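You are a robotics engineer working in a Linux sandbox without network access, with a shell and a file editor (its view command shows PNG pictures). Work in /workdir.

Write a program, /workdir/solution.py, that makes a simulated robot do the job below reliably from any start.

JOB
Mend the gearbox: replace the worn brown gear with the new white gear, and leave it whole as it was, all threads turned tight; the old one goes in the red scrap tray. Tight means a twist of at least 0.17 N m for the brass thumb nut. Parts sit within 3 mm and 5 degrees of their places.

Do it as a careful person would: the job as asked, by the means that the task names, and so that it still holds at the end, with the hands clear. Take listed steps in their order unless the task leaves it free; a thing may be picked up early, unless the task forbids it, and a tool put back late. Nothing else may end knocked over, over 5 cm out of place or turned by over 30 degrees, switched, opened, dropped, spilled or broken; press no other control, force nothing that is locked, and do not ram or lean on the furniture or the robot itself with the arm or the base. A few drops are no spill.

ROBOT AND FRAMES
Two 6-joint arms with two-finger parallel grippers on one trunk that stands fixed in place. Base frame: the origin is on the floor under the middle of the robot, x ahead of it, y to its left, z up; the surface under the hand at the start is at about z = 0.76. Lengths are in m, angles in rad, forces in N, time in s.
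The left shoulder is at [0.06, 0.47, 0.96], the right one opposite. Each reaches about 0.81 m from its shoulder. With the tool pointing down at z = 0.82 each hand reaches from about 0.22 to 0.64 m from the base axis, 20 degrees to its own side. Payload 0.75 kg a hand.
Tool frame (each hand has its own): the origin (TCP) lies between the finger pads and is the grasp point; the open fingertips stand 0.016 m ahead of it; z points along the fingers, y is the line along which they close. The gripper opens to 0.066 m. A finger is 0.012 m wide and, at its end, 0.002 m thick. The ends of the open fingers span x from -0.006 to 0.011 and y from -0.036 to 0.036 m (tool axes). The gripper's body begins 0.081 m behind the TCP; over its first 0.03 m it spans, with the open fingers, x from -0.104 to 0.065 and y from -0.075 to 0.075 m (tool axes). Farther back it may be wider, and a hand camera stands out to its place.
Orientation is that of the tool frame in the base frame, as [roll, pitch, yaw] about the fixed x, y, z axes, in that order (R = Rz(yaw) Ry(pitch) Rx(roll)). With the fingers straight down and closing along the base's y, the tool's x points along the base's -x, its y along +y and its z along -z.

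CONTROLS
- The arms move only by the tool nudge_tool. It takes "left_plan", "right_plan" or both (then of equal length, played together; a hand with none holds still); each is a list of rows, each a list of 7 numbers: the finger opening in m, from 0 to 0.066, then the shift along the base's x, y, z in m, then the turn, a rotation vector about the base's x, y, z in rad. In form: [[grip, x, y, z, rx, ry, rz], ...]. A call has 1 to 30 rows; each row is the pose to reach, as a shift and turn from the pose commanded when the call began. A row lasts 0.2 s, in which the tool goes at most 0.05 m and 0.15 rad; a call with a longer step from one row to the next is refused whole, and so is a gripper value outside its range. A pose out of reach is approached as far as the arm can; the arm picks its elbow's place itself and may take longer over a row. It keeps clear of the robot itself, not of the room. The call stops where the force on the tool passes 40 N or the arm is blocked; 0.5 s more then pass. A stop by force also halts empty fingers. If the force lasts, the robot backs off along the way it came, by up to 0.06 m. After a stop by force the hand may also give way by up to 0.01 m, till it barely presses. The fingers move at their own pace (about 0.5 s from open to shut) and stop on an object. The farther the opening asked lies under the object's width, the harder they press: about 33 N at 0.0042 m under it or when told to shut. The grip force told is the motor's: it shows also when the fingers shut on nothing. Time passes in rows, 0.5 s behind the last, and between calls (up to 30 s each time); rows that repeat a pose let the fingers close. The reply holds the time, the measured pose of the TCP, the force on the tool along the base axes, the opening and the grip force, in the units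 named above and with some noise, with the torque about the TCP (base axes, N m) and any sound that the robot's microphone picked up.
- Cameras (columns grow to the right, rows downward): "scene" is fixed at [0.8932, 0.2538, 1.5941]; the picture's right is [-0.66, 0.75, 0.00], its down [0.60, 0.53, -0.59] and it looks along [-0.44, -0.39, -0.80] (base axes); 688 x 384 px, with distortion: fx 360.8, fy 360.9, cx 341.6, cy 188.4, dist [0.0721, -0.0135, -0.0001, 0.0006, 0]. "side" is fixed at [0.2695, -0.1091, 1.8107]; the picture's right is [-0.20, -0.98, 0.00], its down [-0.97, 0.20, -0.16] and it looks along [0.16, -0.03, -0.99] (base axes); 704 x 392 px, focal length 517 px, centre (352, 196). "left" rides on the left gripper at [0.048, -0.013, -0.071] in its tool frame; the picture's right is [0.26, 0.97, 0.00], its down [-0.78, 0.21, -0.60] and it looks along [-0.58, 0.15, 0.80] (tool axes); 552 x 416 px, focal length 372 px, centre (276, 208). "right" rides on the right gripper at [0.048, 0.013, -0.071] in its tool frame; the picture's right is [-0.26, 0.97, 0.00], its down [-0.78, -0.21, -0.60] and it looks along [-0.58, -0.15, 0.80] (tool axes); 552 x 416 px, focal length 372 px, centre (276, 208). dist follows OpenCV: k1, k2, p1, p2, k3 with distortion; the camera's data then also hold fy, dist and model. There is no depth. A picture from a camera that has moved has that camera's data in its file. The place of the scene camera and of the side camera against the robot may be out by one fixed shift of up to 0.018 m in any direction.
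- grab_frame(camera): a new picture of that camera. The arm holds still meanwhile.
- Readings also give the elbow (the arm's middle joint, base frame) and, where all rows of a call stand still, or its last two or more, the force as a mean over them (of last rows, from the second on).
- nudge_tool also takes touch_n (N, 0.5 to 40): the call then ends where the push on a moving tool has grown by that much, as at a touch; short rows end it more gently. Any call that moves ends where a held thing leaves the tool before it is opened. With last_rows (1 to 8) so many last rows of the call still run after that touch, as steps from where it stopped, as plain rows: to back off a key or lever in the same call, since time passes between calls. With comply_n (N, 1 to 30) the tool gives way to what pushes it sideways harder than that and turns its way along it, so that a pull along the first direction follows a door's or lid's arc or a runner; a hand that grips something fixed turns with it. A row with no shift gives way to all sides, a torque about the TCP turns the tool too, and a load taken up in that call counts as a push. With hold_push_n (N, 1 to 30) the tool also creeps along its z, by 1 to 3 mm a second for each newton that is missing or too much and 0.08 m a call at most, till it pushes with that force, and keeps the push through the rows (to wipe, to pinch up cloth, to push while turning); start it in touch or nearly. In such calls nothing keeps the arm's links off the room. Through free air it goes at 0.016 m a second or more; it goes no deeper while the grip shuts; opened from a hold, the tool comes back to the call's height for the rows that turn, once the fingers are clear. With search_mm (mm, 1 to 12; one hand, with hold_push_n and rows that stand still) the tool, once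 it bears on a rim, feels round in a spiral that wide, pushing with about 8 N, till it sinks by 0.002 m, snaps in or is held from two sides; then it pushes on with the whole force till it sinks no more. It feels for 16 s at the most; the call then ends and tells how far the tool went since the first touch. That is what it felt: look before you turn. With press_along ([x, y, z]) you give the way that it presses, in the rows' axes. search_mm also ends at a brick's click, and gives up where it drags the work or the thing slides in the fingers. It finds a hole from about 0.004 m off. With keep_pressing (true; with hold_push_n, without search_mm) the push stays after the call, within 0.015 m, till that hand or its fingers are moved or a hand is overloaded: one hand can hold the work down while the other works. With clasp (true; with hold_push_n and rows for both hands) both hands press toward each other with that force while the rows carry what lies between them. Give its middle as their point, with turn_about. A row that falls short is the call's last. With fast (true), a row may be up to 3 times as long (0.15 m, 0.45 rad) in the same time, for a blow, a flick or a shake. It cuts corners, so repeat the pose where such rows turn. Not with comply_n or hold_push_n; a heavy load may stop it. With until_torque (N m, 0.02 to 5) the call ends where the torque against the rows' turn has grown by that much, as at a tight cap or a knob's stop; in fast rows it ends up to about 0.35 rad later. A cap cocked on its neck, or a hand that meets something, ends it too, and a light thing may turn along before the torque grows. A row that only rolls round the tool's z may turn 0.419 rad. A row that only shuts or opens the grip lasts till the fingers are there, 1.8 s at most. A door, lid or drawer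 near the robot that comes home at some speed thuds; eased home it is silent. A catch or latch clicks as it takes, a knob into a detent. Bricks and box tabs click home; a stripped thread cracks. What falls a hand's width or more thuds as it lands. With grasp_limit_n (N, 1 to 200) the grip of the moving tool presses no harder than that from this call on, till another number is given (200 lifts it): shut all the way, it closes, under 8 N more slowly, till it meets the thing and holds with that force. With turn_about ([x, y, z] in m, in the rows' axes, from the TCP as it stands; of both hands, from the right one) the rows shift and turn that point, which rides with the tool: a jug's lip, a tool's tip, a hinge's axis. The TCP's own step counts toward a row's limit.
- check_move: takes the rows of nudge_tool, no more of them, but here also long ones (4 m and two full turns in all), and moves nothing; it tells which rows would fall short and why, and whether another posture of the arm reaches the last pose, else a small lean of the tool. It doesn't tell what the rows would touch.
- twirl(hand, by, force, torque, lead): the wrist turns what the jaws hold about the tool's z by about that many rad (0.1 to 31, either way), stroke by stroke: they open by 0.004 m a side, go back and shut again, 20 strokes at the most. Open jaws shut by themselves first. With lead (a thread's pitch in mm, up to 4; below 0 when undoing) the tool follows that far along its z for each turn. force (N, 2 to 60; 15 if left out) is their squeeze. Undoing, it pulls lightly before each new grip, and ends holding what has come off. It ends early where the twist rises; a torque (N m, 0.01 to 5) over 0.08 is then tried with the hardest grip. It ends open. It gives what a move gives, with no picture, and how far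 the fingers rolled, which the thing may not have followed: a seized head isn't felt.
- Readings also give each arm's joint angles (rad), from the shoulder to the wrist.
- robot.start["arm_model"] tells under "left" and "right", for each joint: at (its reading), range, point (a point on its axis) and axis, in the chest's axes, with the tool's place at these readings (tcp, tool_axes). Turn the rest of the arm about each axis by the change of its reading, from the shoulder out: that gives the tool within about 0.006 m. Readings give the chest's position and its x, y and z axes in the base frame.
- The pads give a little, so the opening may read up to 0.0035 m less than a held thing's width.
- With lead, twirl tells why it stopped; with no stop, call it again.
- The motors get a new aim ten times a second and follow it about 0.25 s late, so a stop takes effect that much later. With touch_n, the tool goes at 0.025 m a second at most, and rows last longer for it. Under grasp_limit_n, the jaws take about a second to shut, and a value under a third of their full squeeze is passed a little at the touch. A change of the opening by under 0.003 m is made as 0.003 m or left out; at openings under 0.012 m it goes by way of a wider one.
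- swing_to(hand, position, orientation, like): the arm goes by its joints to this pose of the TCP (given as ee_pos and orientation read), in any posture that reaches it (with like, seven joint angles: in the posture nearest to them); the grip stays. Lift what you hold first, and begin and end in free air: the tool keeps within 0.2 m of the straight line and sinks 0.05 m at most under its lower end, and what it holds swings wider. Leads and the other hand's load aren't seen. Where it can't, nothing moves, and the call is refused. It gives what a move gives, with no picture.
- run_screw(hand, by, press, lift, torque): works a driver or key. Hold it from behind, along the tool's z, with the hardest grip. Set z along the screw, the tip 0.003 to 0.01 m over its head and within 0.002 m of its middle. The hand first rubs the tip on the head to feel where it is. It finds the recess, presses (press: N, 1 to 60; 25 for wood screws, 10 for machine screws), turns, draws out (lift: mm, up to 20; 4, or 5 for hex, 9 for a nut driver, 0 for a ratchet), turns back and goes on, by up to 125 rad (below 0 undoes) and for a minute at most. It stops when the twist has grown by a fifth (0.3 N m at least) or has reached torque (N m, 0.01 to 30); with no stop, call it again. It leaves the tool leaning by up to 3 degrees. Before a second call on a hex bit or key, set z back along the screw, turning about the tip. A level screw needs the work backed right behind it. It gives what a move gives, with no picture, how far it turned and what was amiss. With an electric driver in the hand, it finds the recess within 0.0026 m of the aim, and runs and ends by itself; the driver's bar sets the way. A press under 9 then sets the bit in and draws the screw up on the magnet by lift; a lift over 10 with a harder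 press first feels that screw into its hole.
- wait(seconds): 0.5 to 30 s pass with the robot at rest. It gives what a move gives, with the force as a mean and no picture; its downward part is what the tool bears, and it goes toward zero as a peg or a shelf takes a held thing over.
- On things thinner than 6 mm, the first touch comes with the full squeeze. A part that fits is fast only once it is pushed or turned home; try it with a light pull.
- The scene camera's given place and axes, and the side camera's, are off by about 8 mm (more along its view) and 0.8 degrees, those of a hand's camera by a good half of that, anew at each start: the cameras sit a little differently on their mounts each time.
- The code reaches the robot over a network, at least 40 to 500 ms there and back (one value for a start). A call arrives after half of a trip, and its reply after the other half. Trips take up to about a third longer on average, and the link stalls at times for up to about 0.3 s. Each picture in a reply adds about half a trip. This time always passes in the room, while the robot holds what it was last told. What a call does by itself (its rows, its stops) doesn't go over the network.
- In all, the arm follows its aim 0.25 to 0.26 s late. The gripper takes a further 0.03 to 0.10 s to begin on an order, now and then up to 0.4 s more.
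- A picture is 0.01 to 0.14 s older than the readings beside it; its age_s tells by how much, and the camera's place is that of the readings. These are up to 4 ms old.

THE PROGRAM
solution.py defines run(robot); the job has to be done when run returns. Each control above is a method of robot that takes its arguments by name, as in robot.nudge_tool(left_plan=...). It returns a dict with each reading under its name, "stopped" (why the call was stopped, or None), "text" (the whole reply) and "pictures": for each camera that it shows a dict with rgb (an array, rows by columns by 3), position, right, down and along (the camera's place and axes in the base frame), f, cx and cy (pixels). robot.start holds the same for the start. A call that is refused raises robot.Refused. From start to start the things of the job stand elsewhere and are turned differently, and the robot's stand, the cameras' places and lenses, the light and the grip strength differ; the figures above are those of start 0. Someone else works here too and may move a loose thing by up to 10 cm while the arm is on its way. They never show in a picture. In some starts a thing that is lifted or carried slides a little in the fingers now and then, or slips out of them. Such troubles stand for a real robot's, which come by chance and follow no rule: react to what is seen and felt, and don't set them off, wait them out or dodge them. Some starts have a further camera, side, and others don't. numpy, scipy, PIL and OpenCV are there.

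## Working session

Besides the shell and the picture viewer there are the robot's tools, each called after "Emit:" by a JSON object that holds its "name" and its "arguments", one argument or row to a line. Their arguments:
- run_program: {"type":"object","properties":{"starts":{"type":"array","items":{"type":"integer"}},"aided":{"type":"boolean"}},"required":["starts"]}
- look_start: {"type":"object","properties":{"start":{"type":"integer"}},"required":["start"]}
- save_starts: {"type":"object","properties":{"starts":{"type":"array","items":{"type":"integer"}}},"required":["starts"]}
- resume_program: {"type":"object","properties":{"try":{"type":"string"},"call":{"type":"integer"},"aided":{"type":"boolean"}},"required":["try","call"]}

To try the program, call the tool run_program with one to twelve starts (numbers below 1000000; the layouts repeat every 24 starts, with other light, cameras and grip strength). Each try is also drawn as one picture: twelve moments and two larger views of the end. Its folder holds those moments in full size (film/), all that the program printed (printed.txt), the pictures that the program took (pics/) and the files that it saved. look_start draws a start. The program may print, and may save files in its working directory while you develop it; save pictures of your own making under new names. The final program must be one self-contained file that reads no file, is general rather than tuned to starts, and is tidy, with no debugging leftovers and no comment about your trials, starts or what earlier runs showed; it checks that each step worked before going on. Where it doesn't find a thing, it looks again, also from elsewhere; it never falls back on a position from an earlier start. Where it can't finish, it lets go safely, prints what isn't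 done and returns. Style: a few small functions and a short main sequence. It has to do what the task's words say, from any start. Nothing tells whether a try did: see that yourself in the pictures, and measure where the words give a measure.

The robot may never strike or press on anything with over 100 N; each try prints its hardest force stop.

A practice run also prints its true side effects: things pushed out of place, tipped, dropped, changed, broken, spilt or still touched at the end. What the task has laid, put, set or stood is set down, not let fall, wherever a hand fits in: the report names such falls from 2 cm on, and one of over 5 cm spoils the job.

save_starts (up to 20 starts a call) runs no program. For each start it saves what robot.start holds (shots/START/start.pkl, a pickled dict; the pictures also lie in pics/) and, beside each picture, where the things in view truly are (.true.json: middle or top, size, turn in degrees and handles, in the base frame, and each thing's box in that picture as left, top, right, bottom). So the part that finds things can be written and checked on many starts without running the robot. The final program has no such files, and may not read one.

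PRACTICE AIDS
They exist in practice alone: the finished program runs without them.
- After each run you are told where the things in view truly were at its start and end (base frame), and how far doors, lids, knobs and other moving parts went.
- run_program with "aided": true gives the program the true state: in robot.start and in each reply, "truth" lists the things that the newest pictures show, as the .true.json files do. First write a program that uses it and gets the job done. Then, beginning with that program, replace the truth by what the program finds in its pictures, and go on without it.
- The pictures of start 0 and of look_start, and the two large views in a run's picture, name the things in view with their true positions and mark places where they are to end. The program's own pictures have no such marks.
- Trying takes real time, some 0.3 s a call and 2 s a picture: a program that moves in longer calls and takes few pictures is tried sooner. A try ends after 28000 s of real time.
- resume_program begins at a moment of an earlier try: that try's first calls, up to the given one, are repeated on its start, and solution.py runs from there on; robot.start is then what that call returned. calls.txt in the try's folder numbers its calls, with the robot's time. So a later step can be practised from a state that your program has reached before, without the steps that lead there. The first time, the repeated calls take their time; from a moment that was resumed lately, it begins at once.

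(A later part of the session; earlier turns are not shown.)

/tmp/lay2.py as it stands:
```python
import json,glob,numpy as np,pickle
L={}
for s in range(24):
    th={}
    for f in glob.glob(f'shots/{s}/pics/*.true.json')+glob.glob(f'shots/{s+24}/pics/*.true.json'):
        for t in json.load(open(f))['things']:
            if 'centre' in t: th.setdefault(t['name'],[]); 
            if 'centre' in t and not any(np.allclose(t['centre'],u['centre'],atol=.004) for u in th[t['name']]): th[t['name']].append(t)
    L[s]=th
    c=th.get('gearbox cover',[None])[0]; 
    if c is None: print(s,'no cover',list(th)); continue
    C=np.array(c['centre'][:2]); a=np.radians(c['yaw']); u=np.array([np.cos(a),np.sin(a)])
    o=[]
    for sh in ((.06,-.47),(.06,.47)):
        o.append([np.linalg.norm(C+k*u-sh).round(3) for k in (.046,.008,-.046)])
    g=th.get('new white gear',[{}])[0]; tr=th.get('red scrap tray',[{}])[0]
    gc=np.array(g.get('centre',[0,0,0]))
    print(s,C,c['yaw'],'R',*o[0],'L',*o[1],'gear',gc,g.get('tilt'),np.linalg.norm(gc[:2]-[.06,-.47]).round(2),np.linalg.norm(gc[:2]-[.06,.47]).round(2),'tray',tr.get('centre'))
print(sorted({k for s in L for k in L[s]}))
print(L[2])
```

View /workdir/v/a.png

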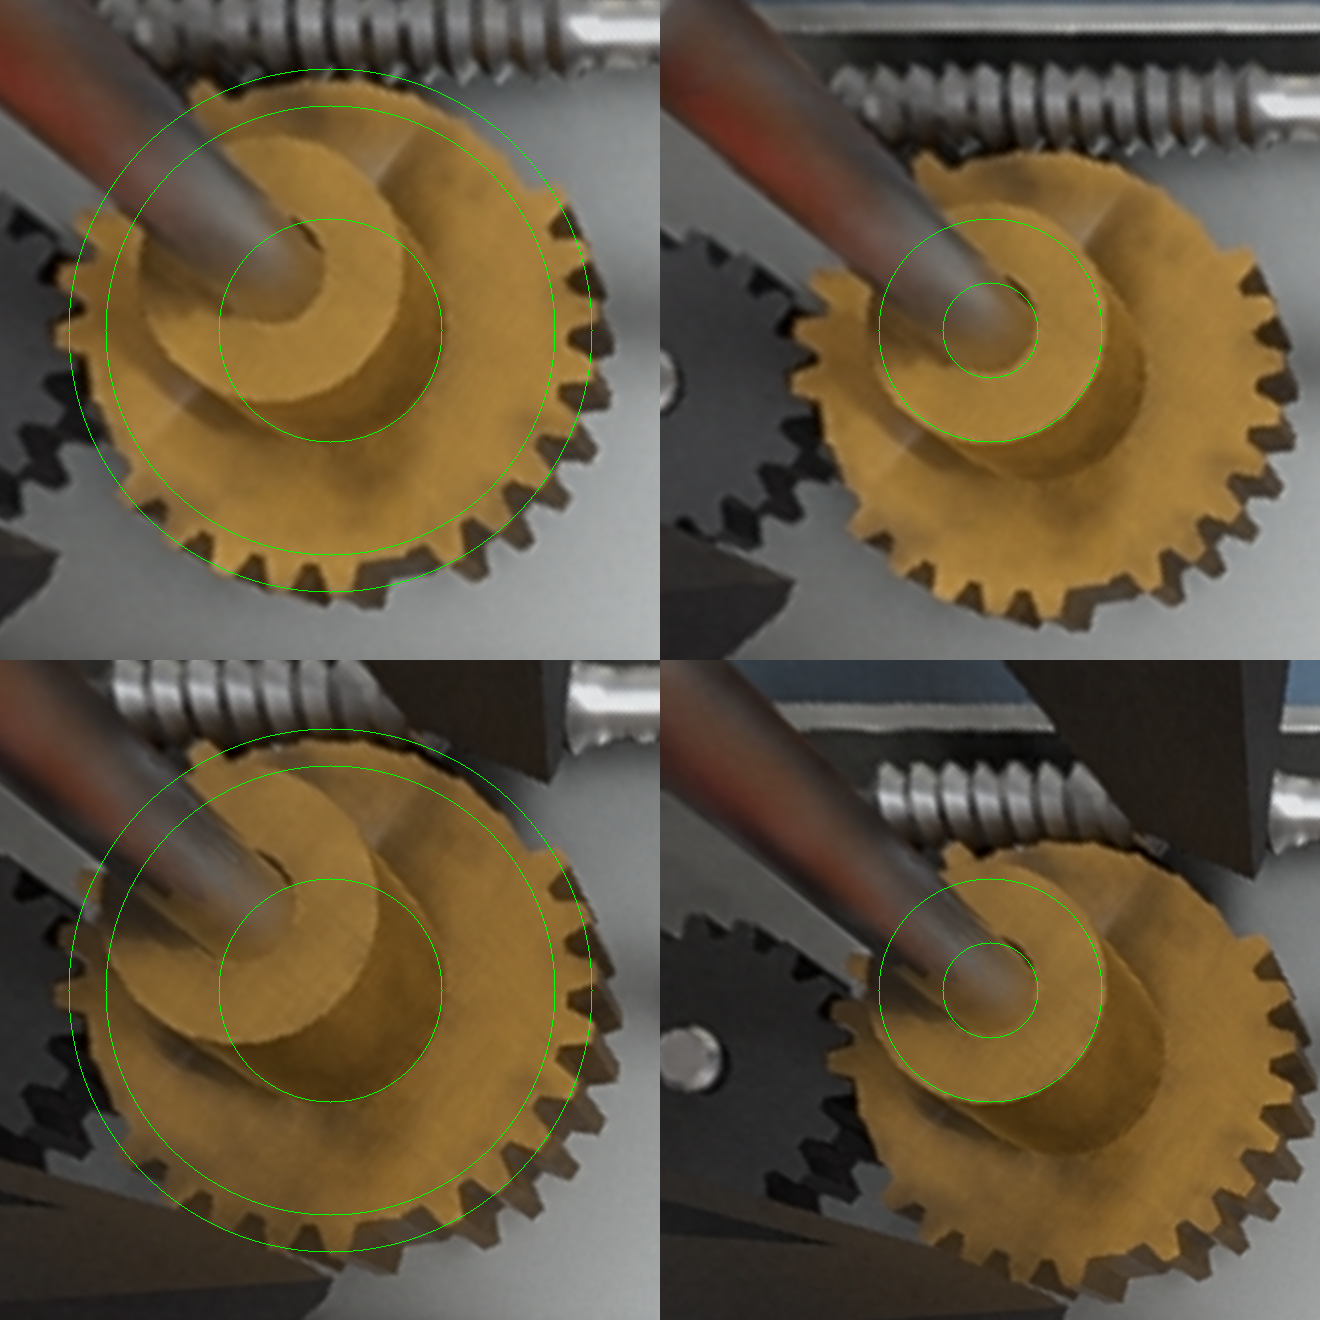

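```bash
cd /workdir && cat >> /tmp/lay2.py <<'E'
print()
for s in range(24):
    o=[]
    for n in ('leaflet','service board','upper loop-side guard clip','quick-connect test block','red motor lead','capacitor meter'):
        t=L[s].get(n,[None])[0]
        o.append('-' if t is None else f"{n[:5]} {t['centre']} {t['size'] if s<2 else ''} {t['yaw']}")
    print(s,' | '.join(o))
E
python /tmp/lay2.py | tail -24; grep -h "stopped" runs/*/printed.txt | cut -c1-260 | sort | uniq -c | sort -rn | head -20; cat /tmp/o1.py | head -60
```

```text
3 [ 0.479 -0.059] -85.0 R 0.559 0.582 0.617 L 0.714 0.682 0.637 gear [0.412 0.195 0.779] 0 0.75 0.45 tray [0.32, -0.096, 0.774]
4 [0.46  0.153] -87.0 R 0.704 0.734 0.778 L 0.542 0.516 0.481 gear [0.299 0.371 0.779] 0 0.87 0.26 tray [0.326, 0.011, 0.774]
5 [ 0.484 -0.069] -100.0 R 0.547 0.577 0.621 L 0.717 0.691 0.656 gear [0.397 0.061 0.776] 20 0.63 0.53 tray [0.309, -0.219, 0.774]
6 [ 0.459 -0.029] -81.0 R 0.567 0.59 0.625 L 0.679 0.646 0.599 gear [0.442 0.189 0.779] 0 0.76 0.47 tray [0.313, -0.139, 0.774]
7 [0.491 0.145] -93.0 R 0.712 0.744 0.79 L 0.567 0.544 0.515 gear [0.388 0.429 0.779] 0 0.96 0.33 tray [0.308, 0.101, 0.774]
8 [ 0.488 -0.141] -85.0 R 0.517 0.536 0.566 L 0.786 0.753 0.707 gear [0.419 0.053 0.779] 0 0.63 0.55 tray [0.333, -0.294, 0.774]
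9 [ 0.469 -0.064] -85.0 R 0.548 0.571 0.607 L 0.712 0.679 0.634 gear [0.306 0.103 0.779] 0 0.62 0.44 tray [0.306, -0.233, 0.774]
10 [ 0.464 -0.137] -85.0 R 0.499 0.519 0.551 L 0.77 0.736 0.689 gear [0.367 0.104 0.779] 0 0.65 0.48 tray [0.329, -0.236, 0.774]
11 [ 0.476 -0.084] -87.0 R 0.539 0.562 0.598 L 0.731 0.699 0.655 gear [0.321 0.156 0.779] 0 0.68 0.41 tray [0.338, -0.197, 0.774]
12 [ 0.455 -0.161] -89.0 R 0.475 0.497 0.53 L 0.784 0.751 0.705 gear [0.406 0.092 0.779] 0 0.66 0.51 tray [0.332, -0.271, 0.774]
13 [ 0.485 -0.072] -91.0 R 0.551 0.577 0.615 L 0.725 0.695 0.654 gear [0.36  0.166 0.779] 0 0.7 0.43 tray [0.329, -0.214, 0.774]
14 [ 0.5   -0.156] -90.0 R 0.515 0.536 0.569 L 0.803 0.772 0.728 gear [0.422 0.098 0.779] 0 0.67 0.52 tray [0.354, -0.227, 0.774]
15 [ 0.538 -0.143] -100.0 R 0.548 0.574 0.612 L 0.809 0.783 0.747 gear [0.339 0.099 0.779] 0 0.63 0.46 tray [0.382, -0.256, 0.774]
16 [ 0.49  -0.104] -88.0 R 0.537 0.56 0.594 L 0.755 0.724 0.68 gear [0.446 0.109 0.779] 0 0.7 0.53 tray [0.31, -0.186, 0.774]
17 [ 0.484 -0.139] -97.0 R 0.506 0.532 0.571 L 0.777 0.748 0.708 gear [0.3   0.041 0.779] 0 0.56 0.49 tray [0.31, -0.302, 0.774]
18 [ 0.515 -0.089] -88.0 R 0.566 0.589 0.623 L 0.758 0.727 0.685 gear [0.408 0.127 0.779] 0 0.69 0.49 tray [0.371, -0.191, 0.774]
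19 [0.493 0.161] -90.0 R 0.728 0.759 0.804 L 0.56 0.537 0.507 gear [0.369 0.363 0.779] 0 0.89 0.33 tray [0.337, -0.004, 0.774]
20 [ 0.477 -0.065] -98.0 R 0.546 0.575 0.618 L 0.711 0.684 0.647 gear [0.48  0.12  0.779] 0 0.72 0.55 tray [0.318, -0.195, 0.774]
21 [ 0.469 -0.056] -84.0 R 0.554 0.577 0.612 L 0.706 0.673 0.628 gear [0.35  0.236 0.779] 0 0.76 0.37 tray [0.321, -0.131, 0.774]
22 [0.455 0.08 ] -83.0 R 0.644 0.671 0.712 L 0.592 0.561 0.52 gear [0.29  0.351 0.779] 0 0.85 0.26 tray [0.305, 0.009, 0.774]
23 [ 0.479 -0.065] -98.0 R 0.547 0.576 0.62 L 0.712 0.685 0.648 gear [0.295 0.192 0.776] 21 0.7 0.36 tray [0.319, -0.143, 0.774]
['brass thumb nut', 'capacitor meter', 'gearbox cover', 'leaflet', 'motor on its service plate', 'new black capacitor', 'new white capacitor', 'new white gear', 'pull knob', 'quick-connect test block', 'red motor lead', 'red scrap tray', 'service board', 'test block lid', 'upper loop-side guard clip']
{'motor on its service plate': [{'name': 'motor on its service plate', 'centre': [0.488, -0.214, 0.818], 'size': [0.28, 0.12, 0.116], 'yaw': -102.0, 'tilt': 0, 'foot_top_z': [0.76, 0.876], 'box': [292, 140, 387, 241]}], 'new white gear': [{'name': 'new white gear', 'centre': [0.37, 0.162, 0.779], 'size': [0.035, 0.035, 0.021], 'yaw': 35.0, 'tilt': 0, 'foot_top_z': [0.769, 0.79], 'box': [318, 331, 339, 353]}], 'gearbox cover': [{'name': 'gearbox cover', 'centre': [0.487, -0.147, 0.831], 'size': [0.115, 0.056, 0.03], 'yaw': -102.0, 'tilt': 0, 'foot_top_z': [0.816, 0.846], 'box': [311, 171, 365, 215]}], 'brass thumb nut': [{'name': 'brass thumb nut', 'centre': [0.496, -0.102, 0.855], 'size': [0.025, 0.025, 0.019], 'yaw': -102.0, 'tilt': 0, 'foot_top_z': [0.846, 0.865], 'box': [319, 185, 332, 198]}, {'name': 'brass thumb nut', 'centre': [0.477, -0.192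, 0.855], 'size': [0.025, 0.025, 0.019], 'yaw': -102.0, 'tilt': 0, 'foot_top_z': [0.846, 0.865], 'box': [346, 162, 357, 175]}], 'pull knob': [{'name': 'pull knob', 'centre': [0.485, -0.155, 0.877], 'size': [0.022, 0.022, 0.026], 'yaw': -102.0, 'tilt': 0, 'foot_top_z': [0.864, 0.89], 'box': [335, 163, 346, 178]}], 'red scrap tray': [{'name': 'red scrap tray', 'centre': [0.323, -0.223, 0.774], 'size': [0.11, 0.11, 0.028], 'yaw': -98.0, 'tilt': 0, 'foot_top_z': [0.76, 0.788], 'box': [388, 182, 434, 231]}], 'service board': [{'name': 'service board', 'centre': [0.408, 0.227, 0.768], 'size': [0.22, 0.25, 0.017], 'yaw': -84.0, 'tilt': 0, 'foot_top_z': [0.76, 0.777], 'box': [199, 298, 380, 392]}]}

      4 dict_keys(['stopped', 'text', 'time', 'left_ee_pos', 'left_orientation', 'left_force', 'left_torque', 'left_gripper_width', 'left_finger_force', 'left_joint angles', 'left_elbow', 'right_ee_pos', 'right_orientation', 'right_force', 'right_torque', 'right_gripp
      4    stopped: stopped in row 7 (right hand): the force on the tool changed by as much as was asked; the commanded pose now l
      4    stopped: stopped in row 3 (left hand): the force on the tool changed by as much as was asked; the commanded pose now lies on the row's line, as far along as the tool got
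      3 taken dict_keys(['stopped', 'text', 'taken', 'truth', 'pictures'])
      3 ['chest position: [-0.0002, 0.0, 0.96]', 'chest axes: [[1.0, 0.0, 0.0001], [0.0, 1.0, 0.0], [-0.0001, 0.0, 1.0]]', 'stopped in row 2 (right hand): it sank and bears again, or is held from two sides; the commanded pose is now the measured one']
      3    stopped: stopped in row 2 (right hand): it sank and bears again, or is held from two sides; the commanded pose is now t
      2    stopped: stopped in row 4 (right hand): the force on the tool changed by as much as was asked; the commanded pose now l
      1 stopped: the arm has no room for the strokes the arm has no room for the strokes {'stopped': 'the arm has no room for the strokes', 'time': 131.5, 'fingers rolled': -2.251, 'strokes': 6}
      1    stopped: stopped in row 7 (right hand): the force on the tool changed by as much as was asked; the commanded pose now lies on the row's line, as far along as the tool got
      1    stopped: stopped in row 6 (right hand): the held thing left the tool; the commanded pose is now the measured one
      1    stopped: stopped in row 6 (right hand): the force on the tool changed by as much as was asked; the commanded pose now l
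      1    stopped: stopped in row 3 (right hand): the force on the tool changed by as much as was asked; the commanded pose now lies on the row's line, as far along as the tool got
import sys; sys.path.insert(0,'/workdir')
from vis0 import *
import pickle
def ortho(pic,z=.76,res=.0015):
    x=np.arange(.95,.15,-res); y=np.arange(.85,-.85,-res); P=np.stack(np.broadcast_arrays(x[:,None],y[None],z),-1)
    Pc=app(inv(camT(pic)),P); n=Pc[...,:2]/Pc[...,2:]; r2=(n**2).sum(-1,keepdims=True)
    k=pic.get('dist',np.zeros(5)); n=n*(1+k[0]*r2+k[1]*r2**2); uv=(n*pic['f']+[pic['cx']-.5,pic['cy']-.5]).astype(np.float32); uv[(Pc[...,2]<0)|(r2[...,0]>2)]=-9
    return cv2.remap(pic['rgb'],uv[...,0],uv[...,1],cv2.INTER_CUBIC)
if __name__=='__main__':
  ims=[]
  for s in (0,3,8,15,16,21):
    st=pickle.load(open(f'shots/{s}/start.pkl','rb')); im=ortho(st['pictures'].get('side',st['pictures']['scene']))[:,:,::-1].copy()
    for x in np.arange(.2,.95,.1): cv2.line(im,(0,int((.95-x)/.0015)),(2000,int((.95-x)/.0015)),(0,255,255) if abs(x-.6)<.01 else (120,120,120))
    for y in np.arange(-.8,.85,.2): cv2.line(im,(int((.85-y)/.0015),0),(int((.85-y)/.0015),900),(0,255,255) if abs(y)<.01 else (120,120,120))
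    ims.append(cv2.resize(im,None,fx=.8,fy=.8,interpolation=cv2.INTER_AREA))
  cv2.imwrite('v/a.png',np.vstack([np.hstack(ims[i:i+2]) for i in (0,2,4)]))Traceback (most recent call last):
  File "/tmp/lay2.py", line 26, in <module>
    o.append('-' if t is None else f"{n[:5]} {t['centre']} {t['size'] if s<2 else ''} {t['yaw']}")
                                                            ~^^^^^^^^
KeyError: 'size'
```

```bash
cd /workdir && ls runs; ls runs/016_start2/pics | head -8; python - <<'E'
import pickle,glob
for f in sorted(glob.glob('/workdir/runs/01[0-6]_start2/log_*.pkl')):
    e=pickle.load(open(f,'rb'))
    if e['r'].get('stopped'): print(f,e['r']['stopped'])
E
```

```text
003_start1
004_start1
004_start2
005_start1
005_start6
006_start2
007_start2
008_start2
009_start2
010_start2
011_start2
011_start9
012_start2
012_start9
013_start2
014_start2
015_start2
016_start2
017_start2
000_left.json
000_left.png
000_right.json
000_right.png
000_scene.json
000_scene.png
000_side.json
000_side.png
/workdir/runs/014_start2/log_000.pkl stopped in row 7 (right hand): the force on the tool changed by as much as was asked; the commanded pose now lies on the row's line, as far along as the tool got
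/workdir/runs/014_start2/log_028.pkl stopped in row 4 (right hand): the force on the tool changed by as much as was asked; the commanded pose now lies on the row's line, as far along as the tool got
/workdir/runs/016_start2/log_014.pkl stopped in row 7 (right hand): the force on the tool changed by as much as was asked; the commanded pose now lies on the row's line, as far along as the tool got
/workdir/runs/016_start2/log_035.pkl stopped in row 6 (right hand): the force on the tool changed by as much as was asked; the commanded pose now lies on the row's line, as far along as the tool got
/workdir/runs/016_start2/log_060.pkl stopped in row 4 (right hand): the force on the tool changed by as much as was asked; the commanded pose now lies on the row's line, as far along as the tool got
```

```bash
cd /workdir && sed -i "s/{t\['size'\] if s<2 else ''} {t\['yaw'\]}/{t.get('size') if s<2 else ''} {t.get('yaw')}/" /tmp/lay2.py && python /tmp/lay2.py | tail -24; python /tmp/o1.py
```

```text
0 - | servi [0.463, 0.136, 0.768] [0.22, 0.25, 0.017] -73.0 | upper [0.833, -0.223, 1.06] None None | - | - | -
1 leafl [0.723, 0.323, 0.893] [0.42, 0.193, 0.265] -85.0 | servi [0.412, 0.361, 0.768] [0.22, 0.25, 0.017] -71.0 | upper [0.783, 0.026, 1.06] None None | - | - | -
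2 - | servi [0.408, 0.227, 0.768]  -84.0 | - | - | - | -
3 leafl [0.727, 0.242, 0.893]  -101.0 | servi [0.449, 0.286, 0.768]  -90.0 | - | - | red m [0.755, -0.197, 0.832]  None | -
4 leafl [0.706, 0.244, 0.893]  -91.0 | servi [0.402, 0.415, 0.768]  -78.0 | - | - | - | -
5 - | servi [0.422, 0.18, 0.768]  -99.0 | - | - | - | -
6 leafl [0.722, 0.124, 0.893]  -91.0 | servi [0.427, 0.257, 0.768]  -105.0 | upper [0.783, -0.123, 1.06]  None | - | red m [0.755, -0.247, 0.832]  None | -
7 - | servi [0.412, 0.468, 0.768]  -91.0 | upper [0.783, 0.126, 1.06]  None | - | - | -
8 - | servi [0.438, 0.109, 0.768]  -90.0 | - | quick [0.58, 0.35, 0.781]  -90.0 | - | -
9 - | servi [0.412, 0.176, 0.768]  -84.0 | - | - | - | -
10 - | servi [0.401, 0.101, 0.768]  -75.0 | - | - | - | -
11 leafl [0.743, 0.081, 0.893]  -94.0 | servi [0.423, 0.175, 0.768]  -73.0 | upper [0.783, -0.173, 1.06]  None | - | - | -
12 - | servi [0.44, 0.104, 0.768]  -91.0 | upper [0.783, -0.273, 1.06]  None | - | - | -
13 - | servi [0.391, 0.225, 0.768]  -92.0 | - | - | - | -
14 - | servi [0.428, 0.174, 0.768]  -97.0 | - | quick [0.58, 0.4, 0.781]  -90.0 | - | capac [0.63, 0.75, 0.783]  -90.0
15 - | servi [0.451, 0.174, 0.768]  -84.0 | - | - | - | -
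16 - | servi [0.4, 0.192, 0.768]  -74.0 | - | - | - | -
17 - | servi [0.406, 0.097, 0.768]  -76.0 | - | - | - | -
18 - | servi [0.473, 0.222, 0.768]  -98.0 | - | - | - | -
19 - | - | - | - | - | -
20 leafl [0.709, 0.145, 0.893]  -83.0 | servi [0.444, 0.22, 0.768]  -93.0 | upper [0.783, -0.173, 1.06]  None | - | - | -
21 - | servi [0.413, 0.231, 0.768]  -101.0 | - | - | - | -
22 leafl [0.711, 0.333, 0.893]  -93.0 | servi [0.4, 0.428, 0.768]  -81.0 | - | - | - | -
23 - | servi [0.431, 0.201, 0.768]  -86.0 | upper [0.783, -0.123, 1.06]  None | - | - | -
```

View /workdir/v/a.png

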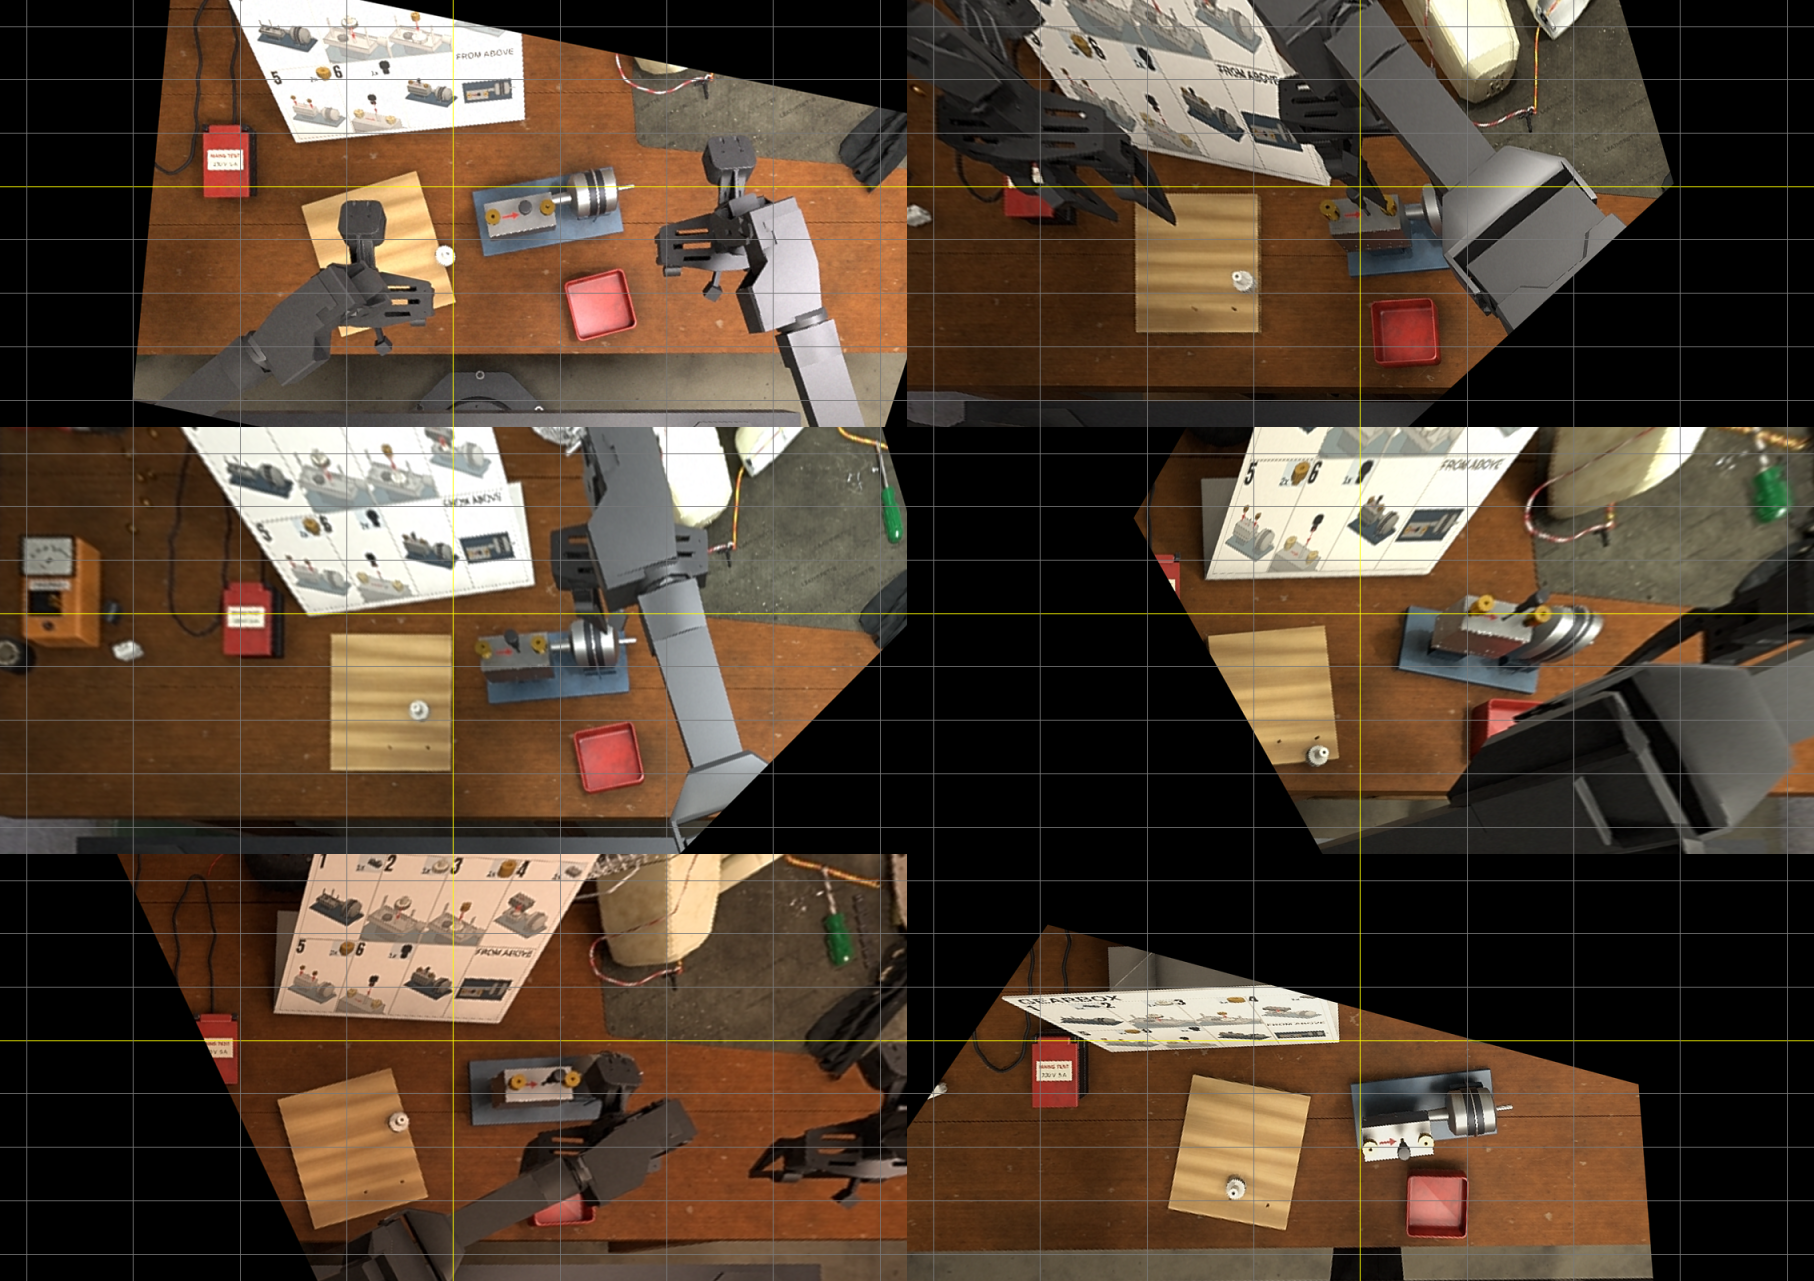

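```bash
cd /workdir && python - <<'E'
import pickle,glob
for d in ('013','014','015','016'):
    o=[]
    for f in sorted(glob.glob(f'/workdir/runs/{d}_start2/log_*.pkl')):
        e=pickle.load(open(f,'rb')); o.append(f"{f[-7:-4]}:{e['tag']}:{e['r'][e['h']+'_gripper_width']*1000:.0f}")
    print(d,' '.join(o))
import pprint
st=pickle.load(open('shots/0/start.pkl','rb')); pprint.pprint(st['arm_model']['right'],width=200)
E
ls runs/00[345]*/pics | head -60
```

```text
013 000:nut:36 001:nut:36 002:nut:36 003::36 004:nut:36 005::36 006:nut:36 007::36 008:nut:36 009::36 010:nut:36 011::36 012:nut:36 013:nut:36 014:nut:36 015::36 016:nut:36 017:nut:36 018:nut:36 019::36 020:up:24 021:up:24 022:up:24
014 000:put:24 001:open:46 002:left:46 003:box:46 004:centre:36 005:centre:36 006:centre:36 007:centre:36 008:centre:36 009:nut:36 010:centre:36 011:centre:36 012:nut:36 013:centre:36 014:centre:36 015:nut:36 016:centre:36 017:centre:36 018:nut:36 019:nut:36 020:centre:36 021:centre:36 022:centre:36 023:centre:36 024:nut:36 025:centre:36 026:centre:36 027:centre:36 028:put:23 029:open:45 030:left:45 031:box:66 032:box:66 033:box:66 034::66 035::66 036:grip:55 037:lift:55 038:lift:55 039:lift:55 040:lift:55
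015 000:cover:66 001:inside:66 002:inside:66 003:inside:66 004:inside:66 005:inside:66 006:inside:66 007:inside:66 008:inside:66 009:inside:66
016 000:cal:66 001:cal:66 002:cal:50 003:cal:66 004:cal:40 005:cal:66 006:cal:50 007:cal:66 008::66 009::66 010::66 011:centre:45 012:centre:45 013:centre:45 014:put:20 015:open:45 016:left:45 017:box:45 018:centre:36 019:centre:36 020:centre:36 021:centre:36 022:nut:36 023:centre:36 024:nut:36 025:centre:36 026:nut:36 027:centre:36 028:nut:36 029:centre:36 030:centre:36 031:nut:36 032:nut:36 033:centre:36 034:centre:36 035:put:24 036:open:45 037:left:45 038:box:45 039:centre:36 040:centre:36 041:centre:36 042:centre:36 043:nut:36 044:centre:36 045:centre:36 046:nut:36 047:centre:36 048:nut:36 049:centre:36 050:centre:36 051:nut:36 052:centre:36 053:centre:36 054:nut:36 055:centre:36 056:centre:36 057:nut:36 058:centre:36 059:centre:36 060:put:24 061:open:45 062:left:45 063:box:66 064:box:66 065:box:66 066::66 067::66 068:grip:55 069:cover:66 070:inside:66 071:inside:66 072:inside:66 073:inside:66 074:inside:66 075:inside:66 076:inside:66 077:inside:66 078:inside:66
{'at': [0.32585, 0.02164, 0.0, 1.54584, -0.0007, 1.59366, 0.32271],
 'axis': [[0.0, 0.0, 1.0], [-0.3201, 0.9474, 0.0], [0.0, 0.0, 0.0], [-0.3201, 0.9474, 0.0], [0.9474, 0.3201, 0.0032], [-0.3201, 0.9474, -0.0007], [-0.0184, -0.007, -0.9998]],
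 'point': [[0.06, -0.47, -0.0481], [0.06, -0.47, 0.0], [0.06, -0.47, 0.0], [0.1226, -0.4489, 0.2986], [0.312, -0.3848, 0.2993], [0.4068, -0.3528, 0.2996], [0.4048, -0.3536, 0.1949]],
 'range': [[-3.05433, 3.05433], [-1.81514, 1.22173], [0.0, 0.0], [0.03491, 3.10669], [-3.05433, 3.05433], [-1.8326, 2.19911], [-3.05433, 3.05433]],
 'slides': [False, False, False, False, False, False, False],
 'tcp': [0.4032, -0.3542, 0.0999],
 'tool_axes': [[-0.9998, -0.0023, 0.0176], [-0.0024, 1.0, -0.0069], [-0.0176, -0.007, -0.9998]]}
runs/003_start1/pics:
000_left.json
000_left.png
000_right.json
000_right.png
000_scene.json
000_scene.png
000_side.json
000_side.png
002_left.json
002_left.png
005_left.json
005_left.png
007_left.json
007_left.png
010_left.json
010_left.png
012_left.json
012_left.png
015_left.json
015_left.png
017_left.json
017_left.png
020_left.json
020_left.png
022_left.json
022_left.png
025_left.json
025_left.png

runs/004_start1/pics:
000_left.json
000_left.png
000_right.json
000_right.png
000_scene.json
000_scene.png
000_side.json
000_side.png
004_left.json
004_left.png
007_left.json
007_left.png
010_left.json
010_left.png
013_left.json
013_left.png
015_left.json
015_left.png
018_left.json
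018_left.png
020_left.json
020_left.png
023_left.json
023_left.png
025_left.json
025_left.png
028_left.json
028_left.png
030_left.json
```

```bash
cd /workdir && python - <<'E'
import pickle,cv2,numpy as np
ims=[]
for d,k in (('016',13),('016',14),('016',16),('016',35),('016',37),('016',68),('014',40),('016',69),('016',1)):
    e=pickle.load(open(f'/workdir/runs/{d}_start2/log_{k:03d}.pkl','rb')); im=e['pic']['rgb'][:,:,::-1].copy(); cv2.putText(im,f'{d}:{k}',(5,18),0,.6,(0,255,255),2); ims.append(im)
cv2.imwrite('v/a.png',np.vstack([np.hstack(ims[i:i+3]) for i in (0,3,6)]))
E
```

```text
(no output)
```

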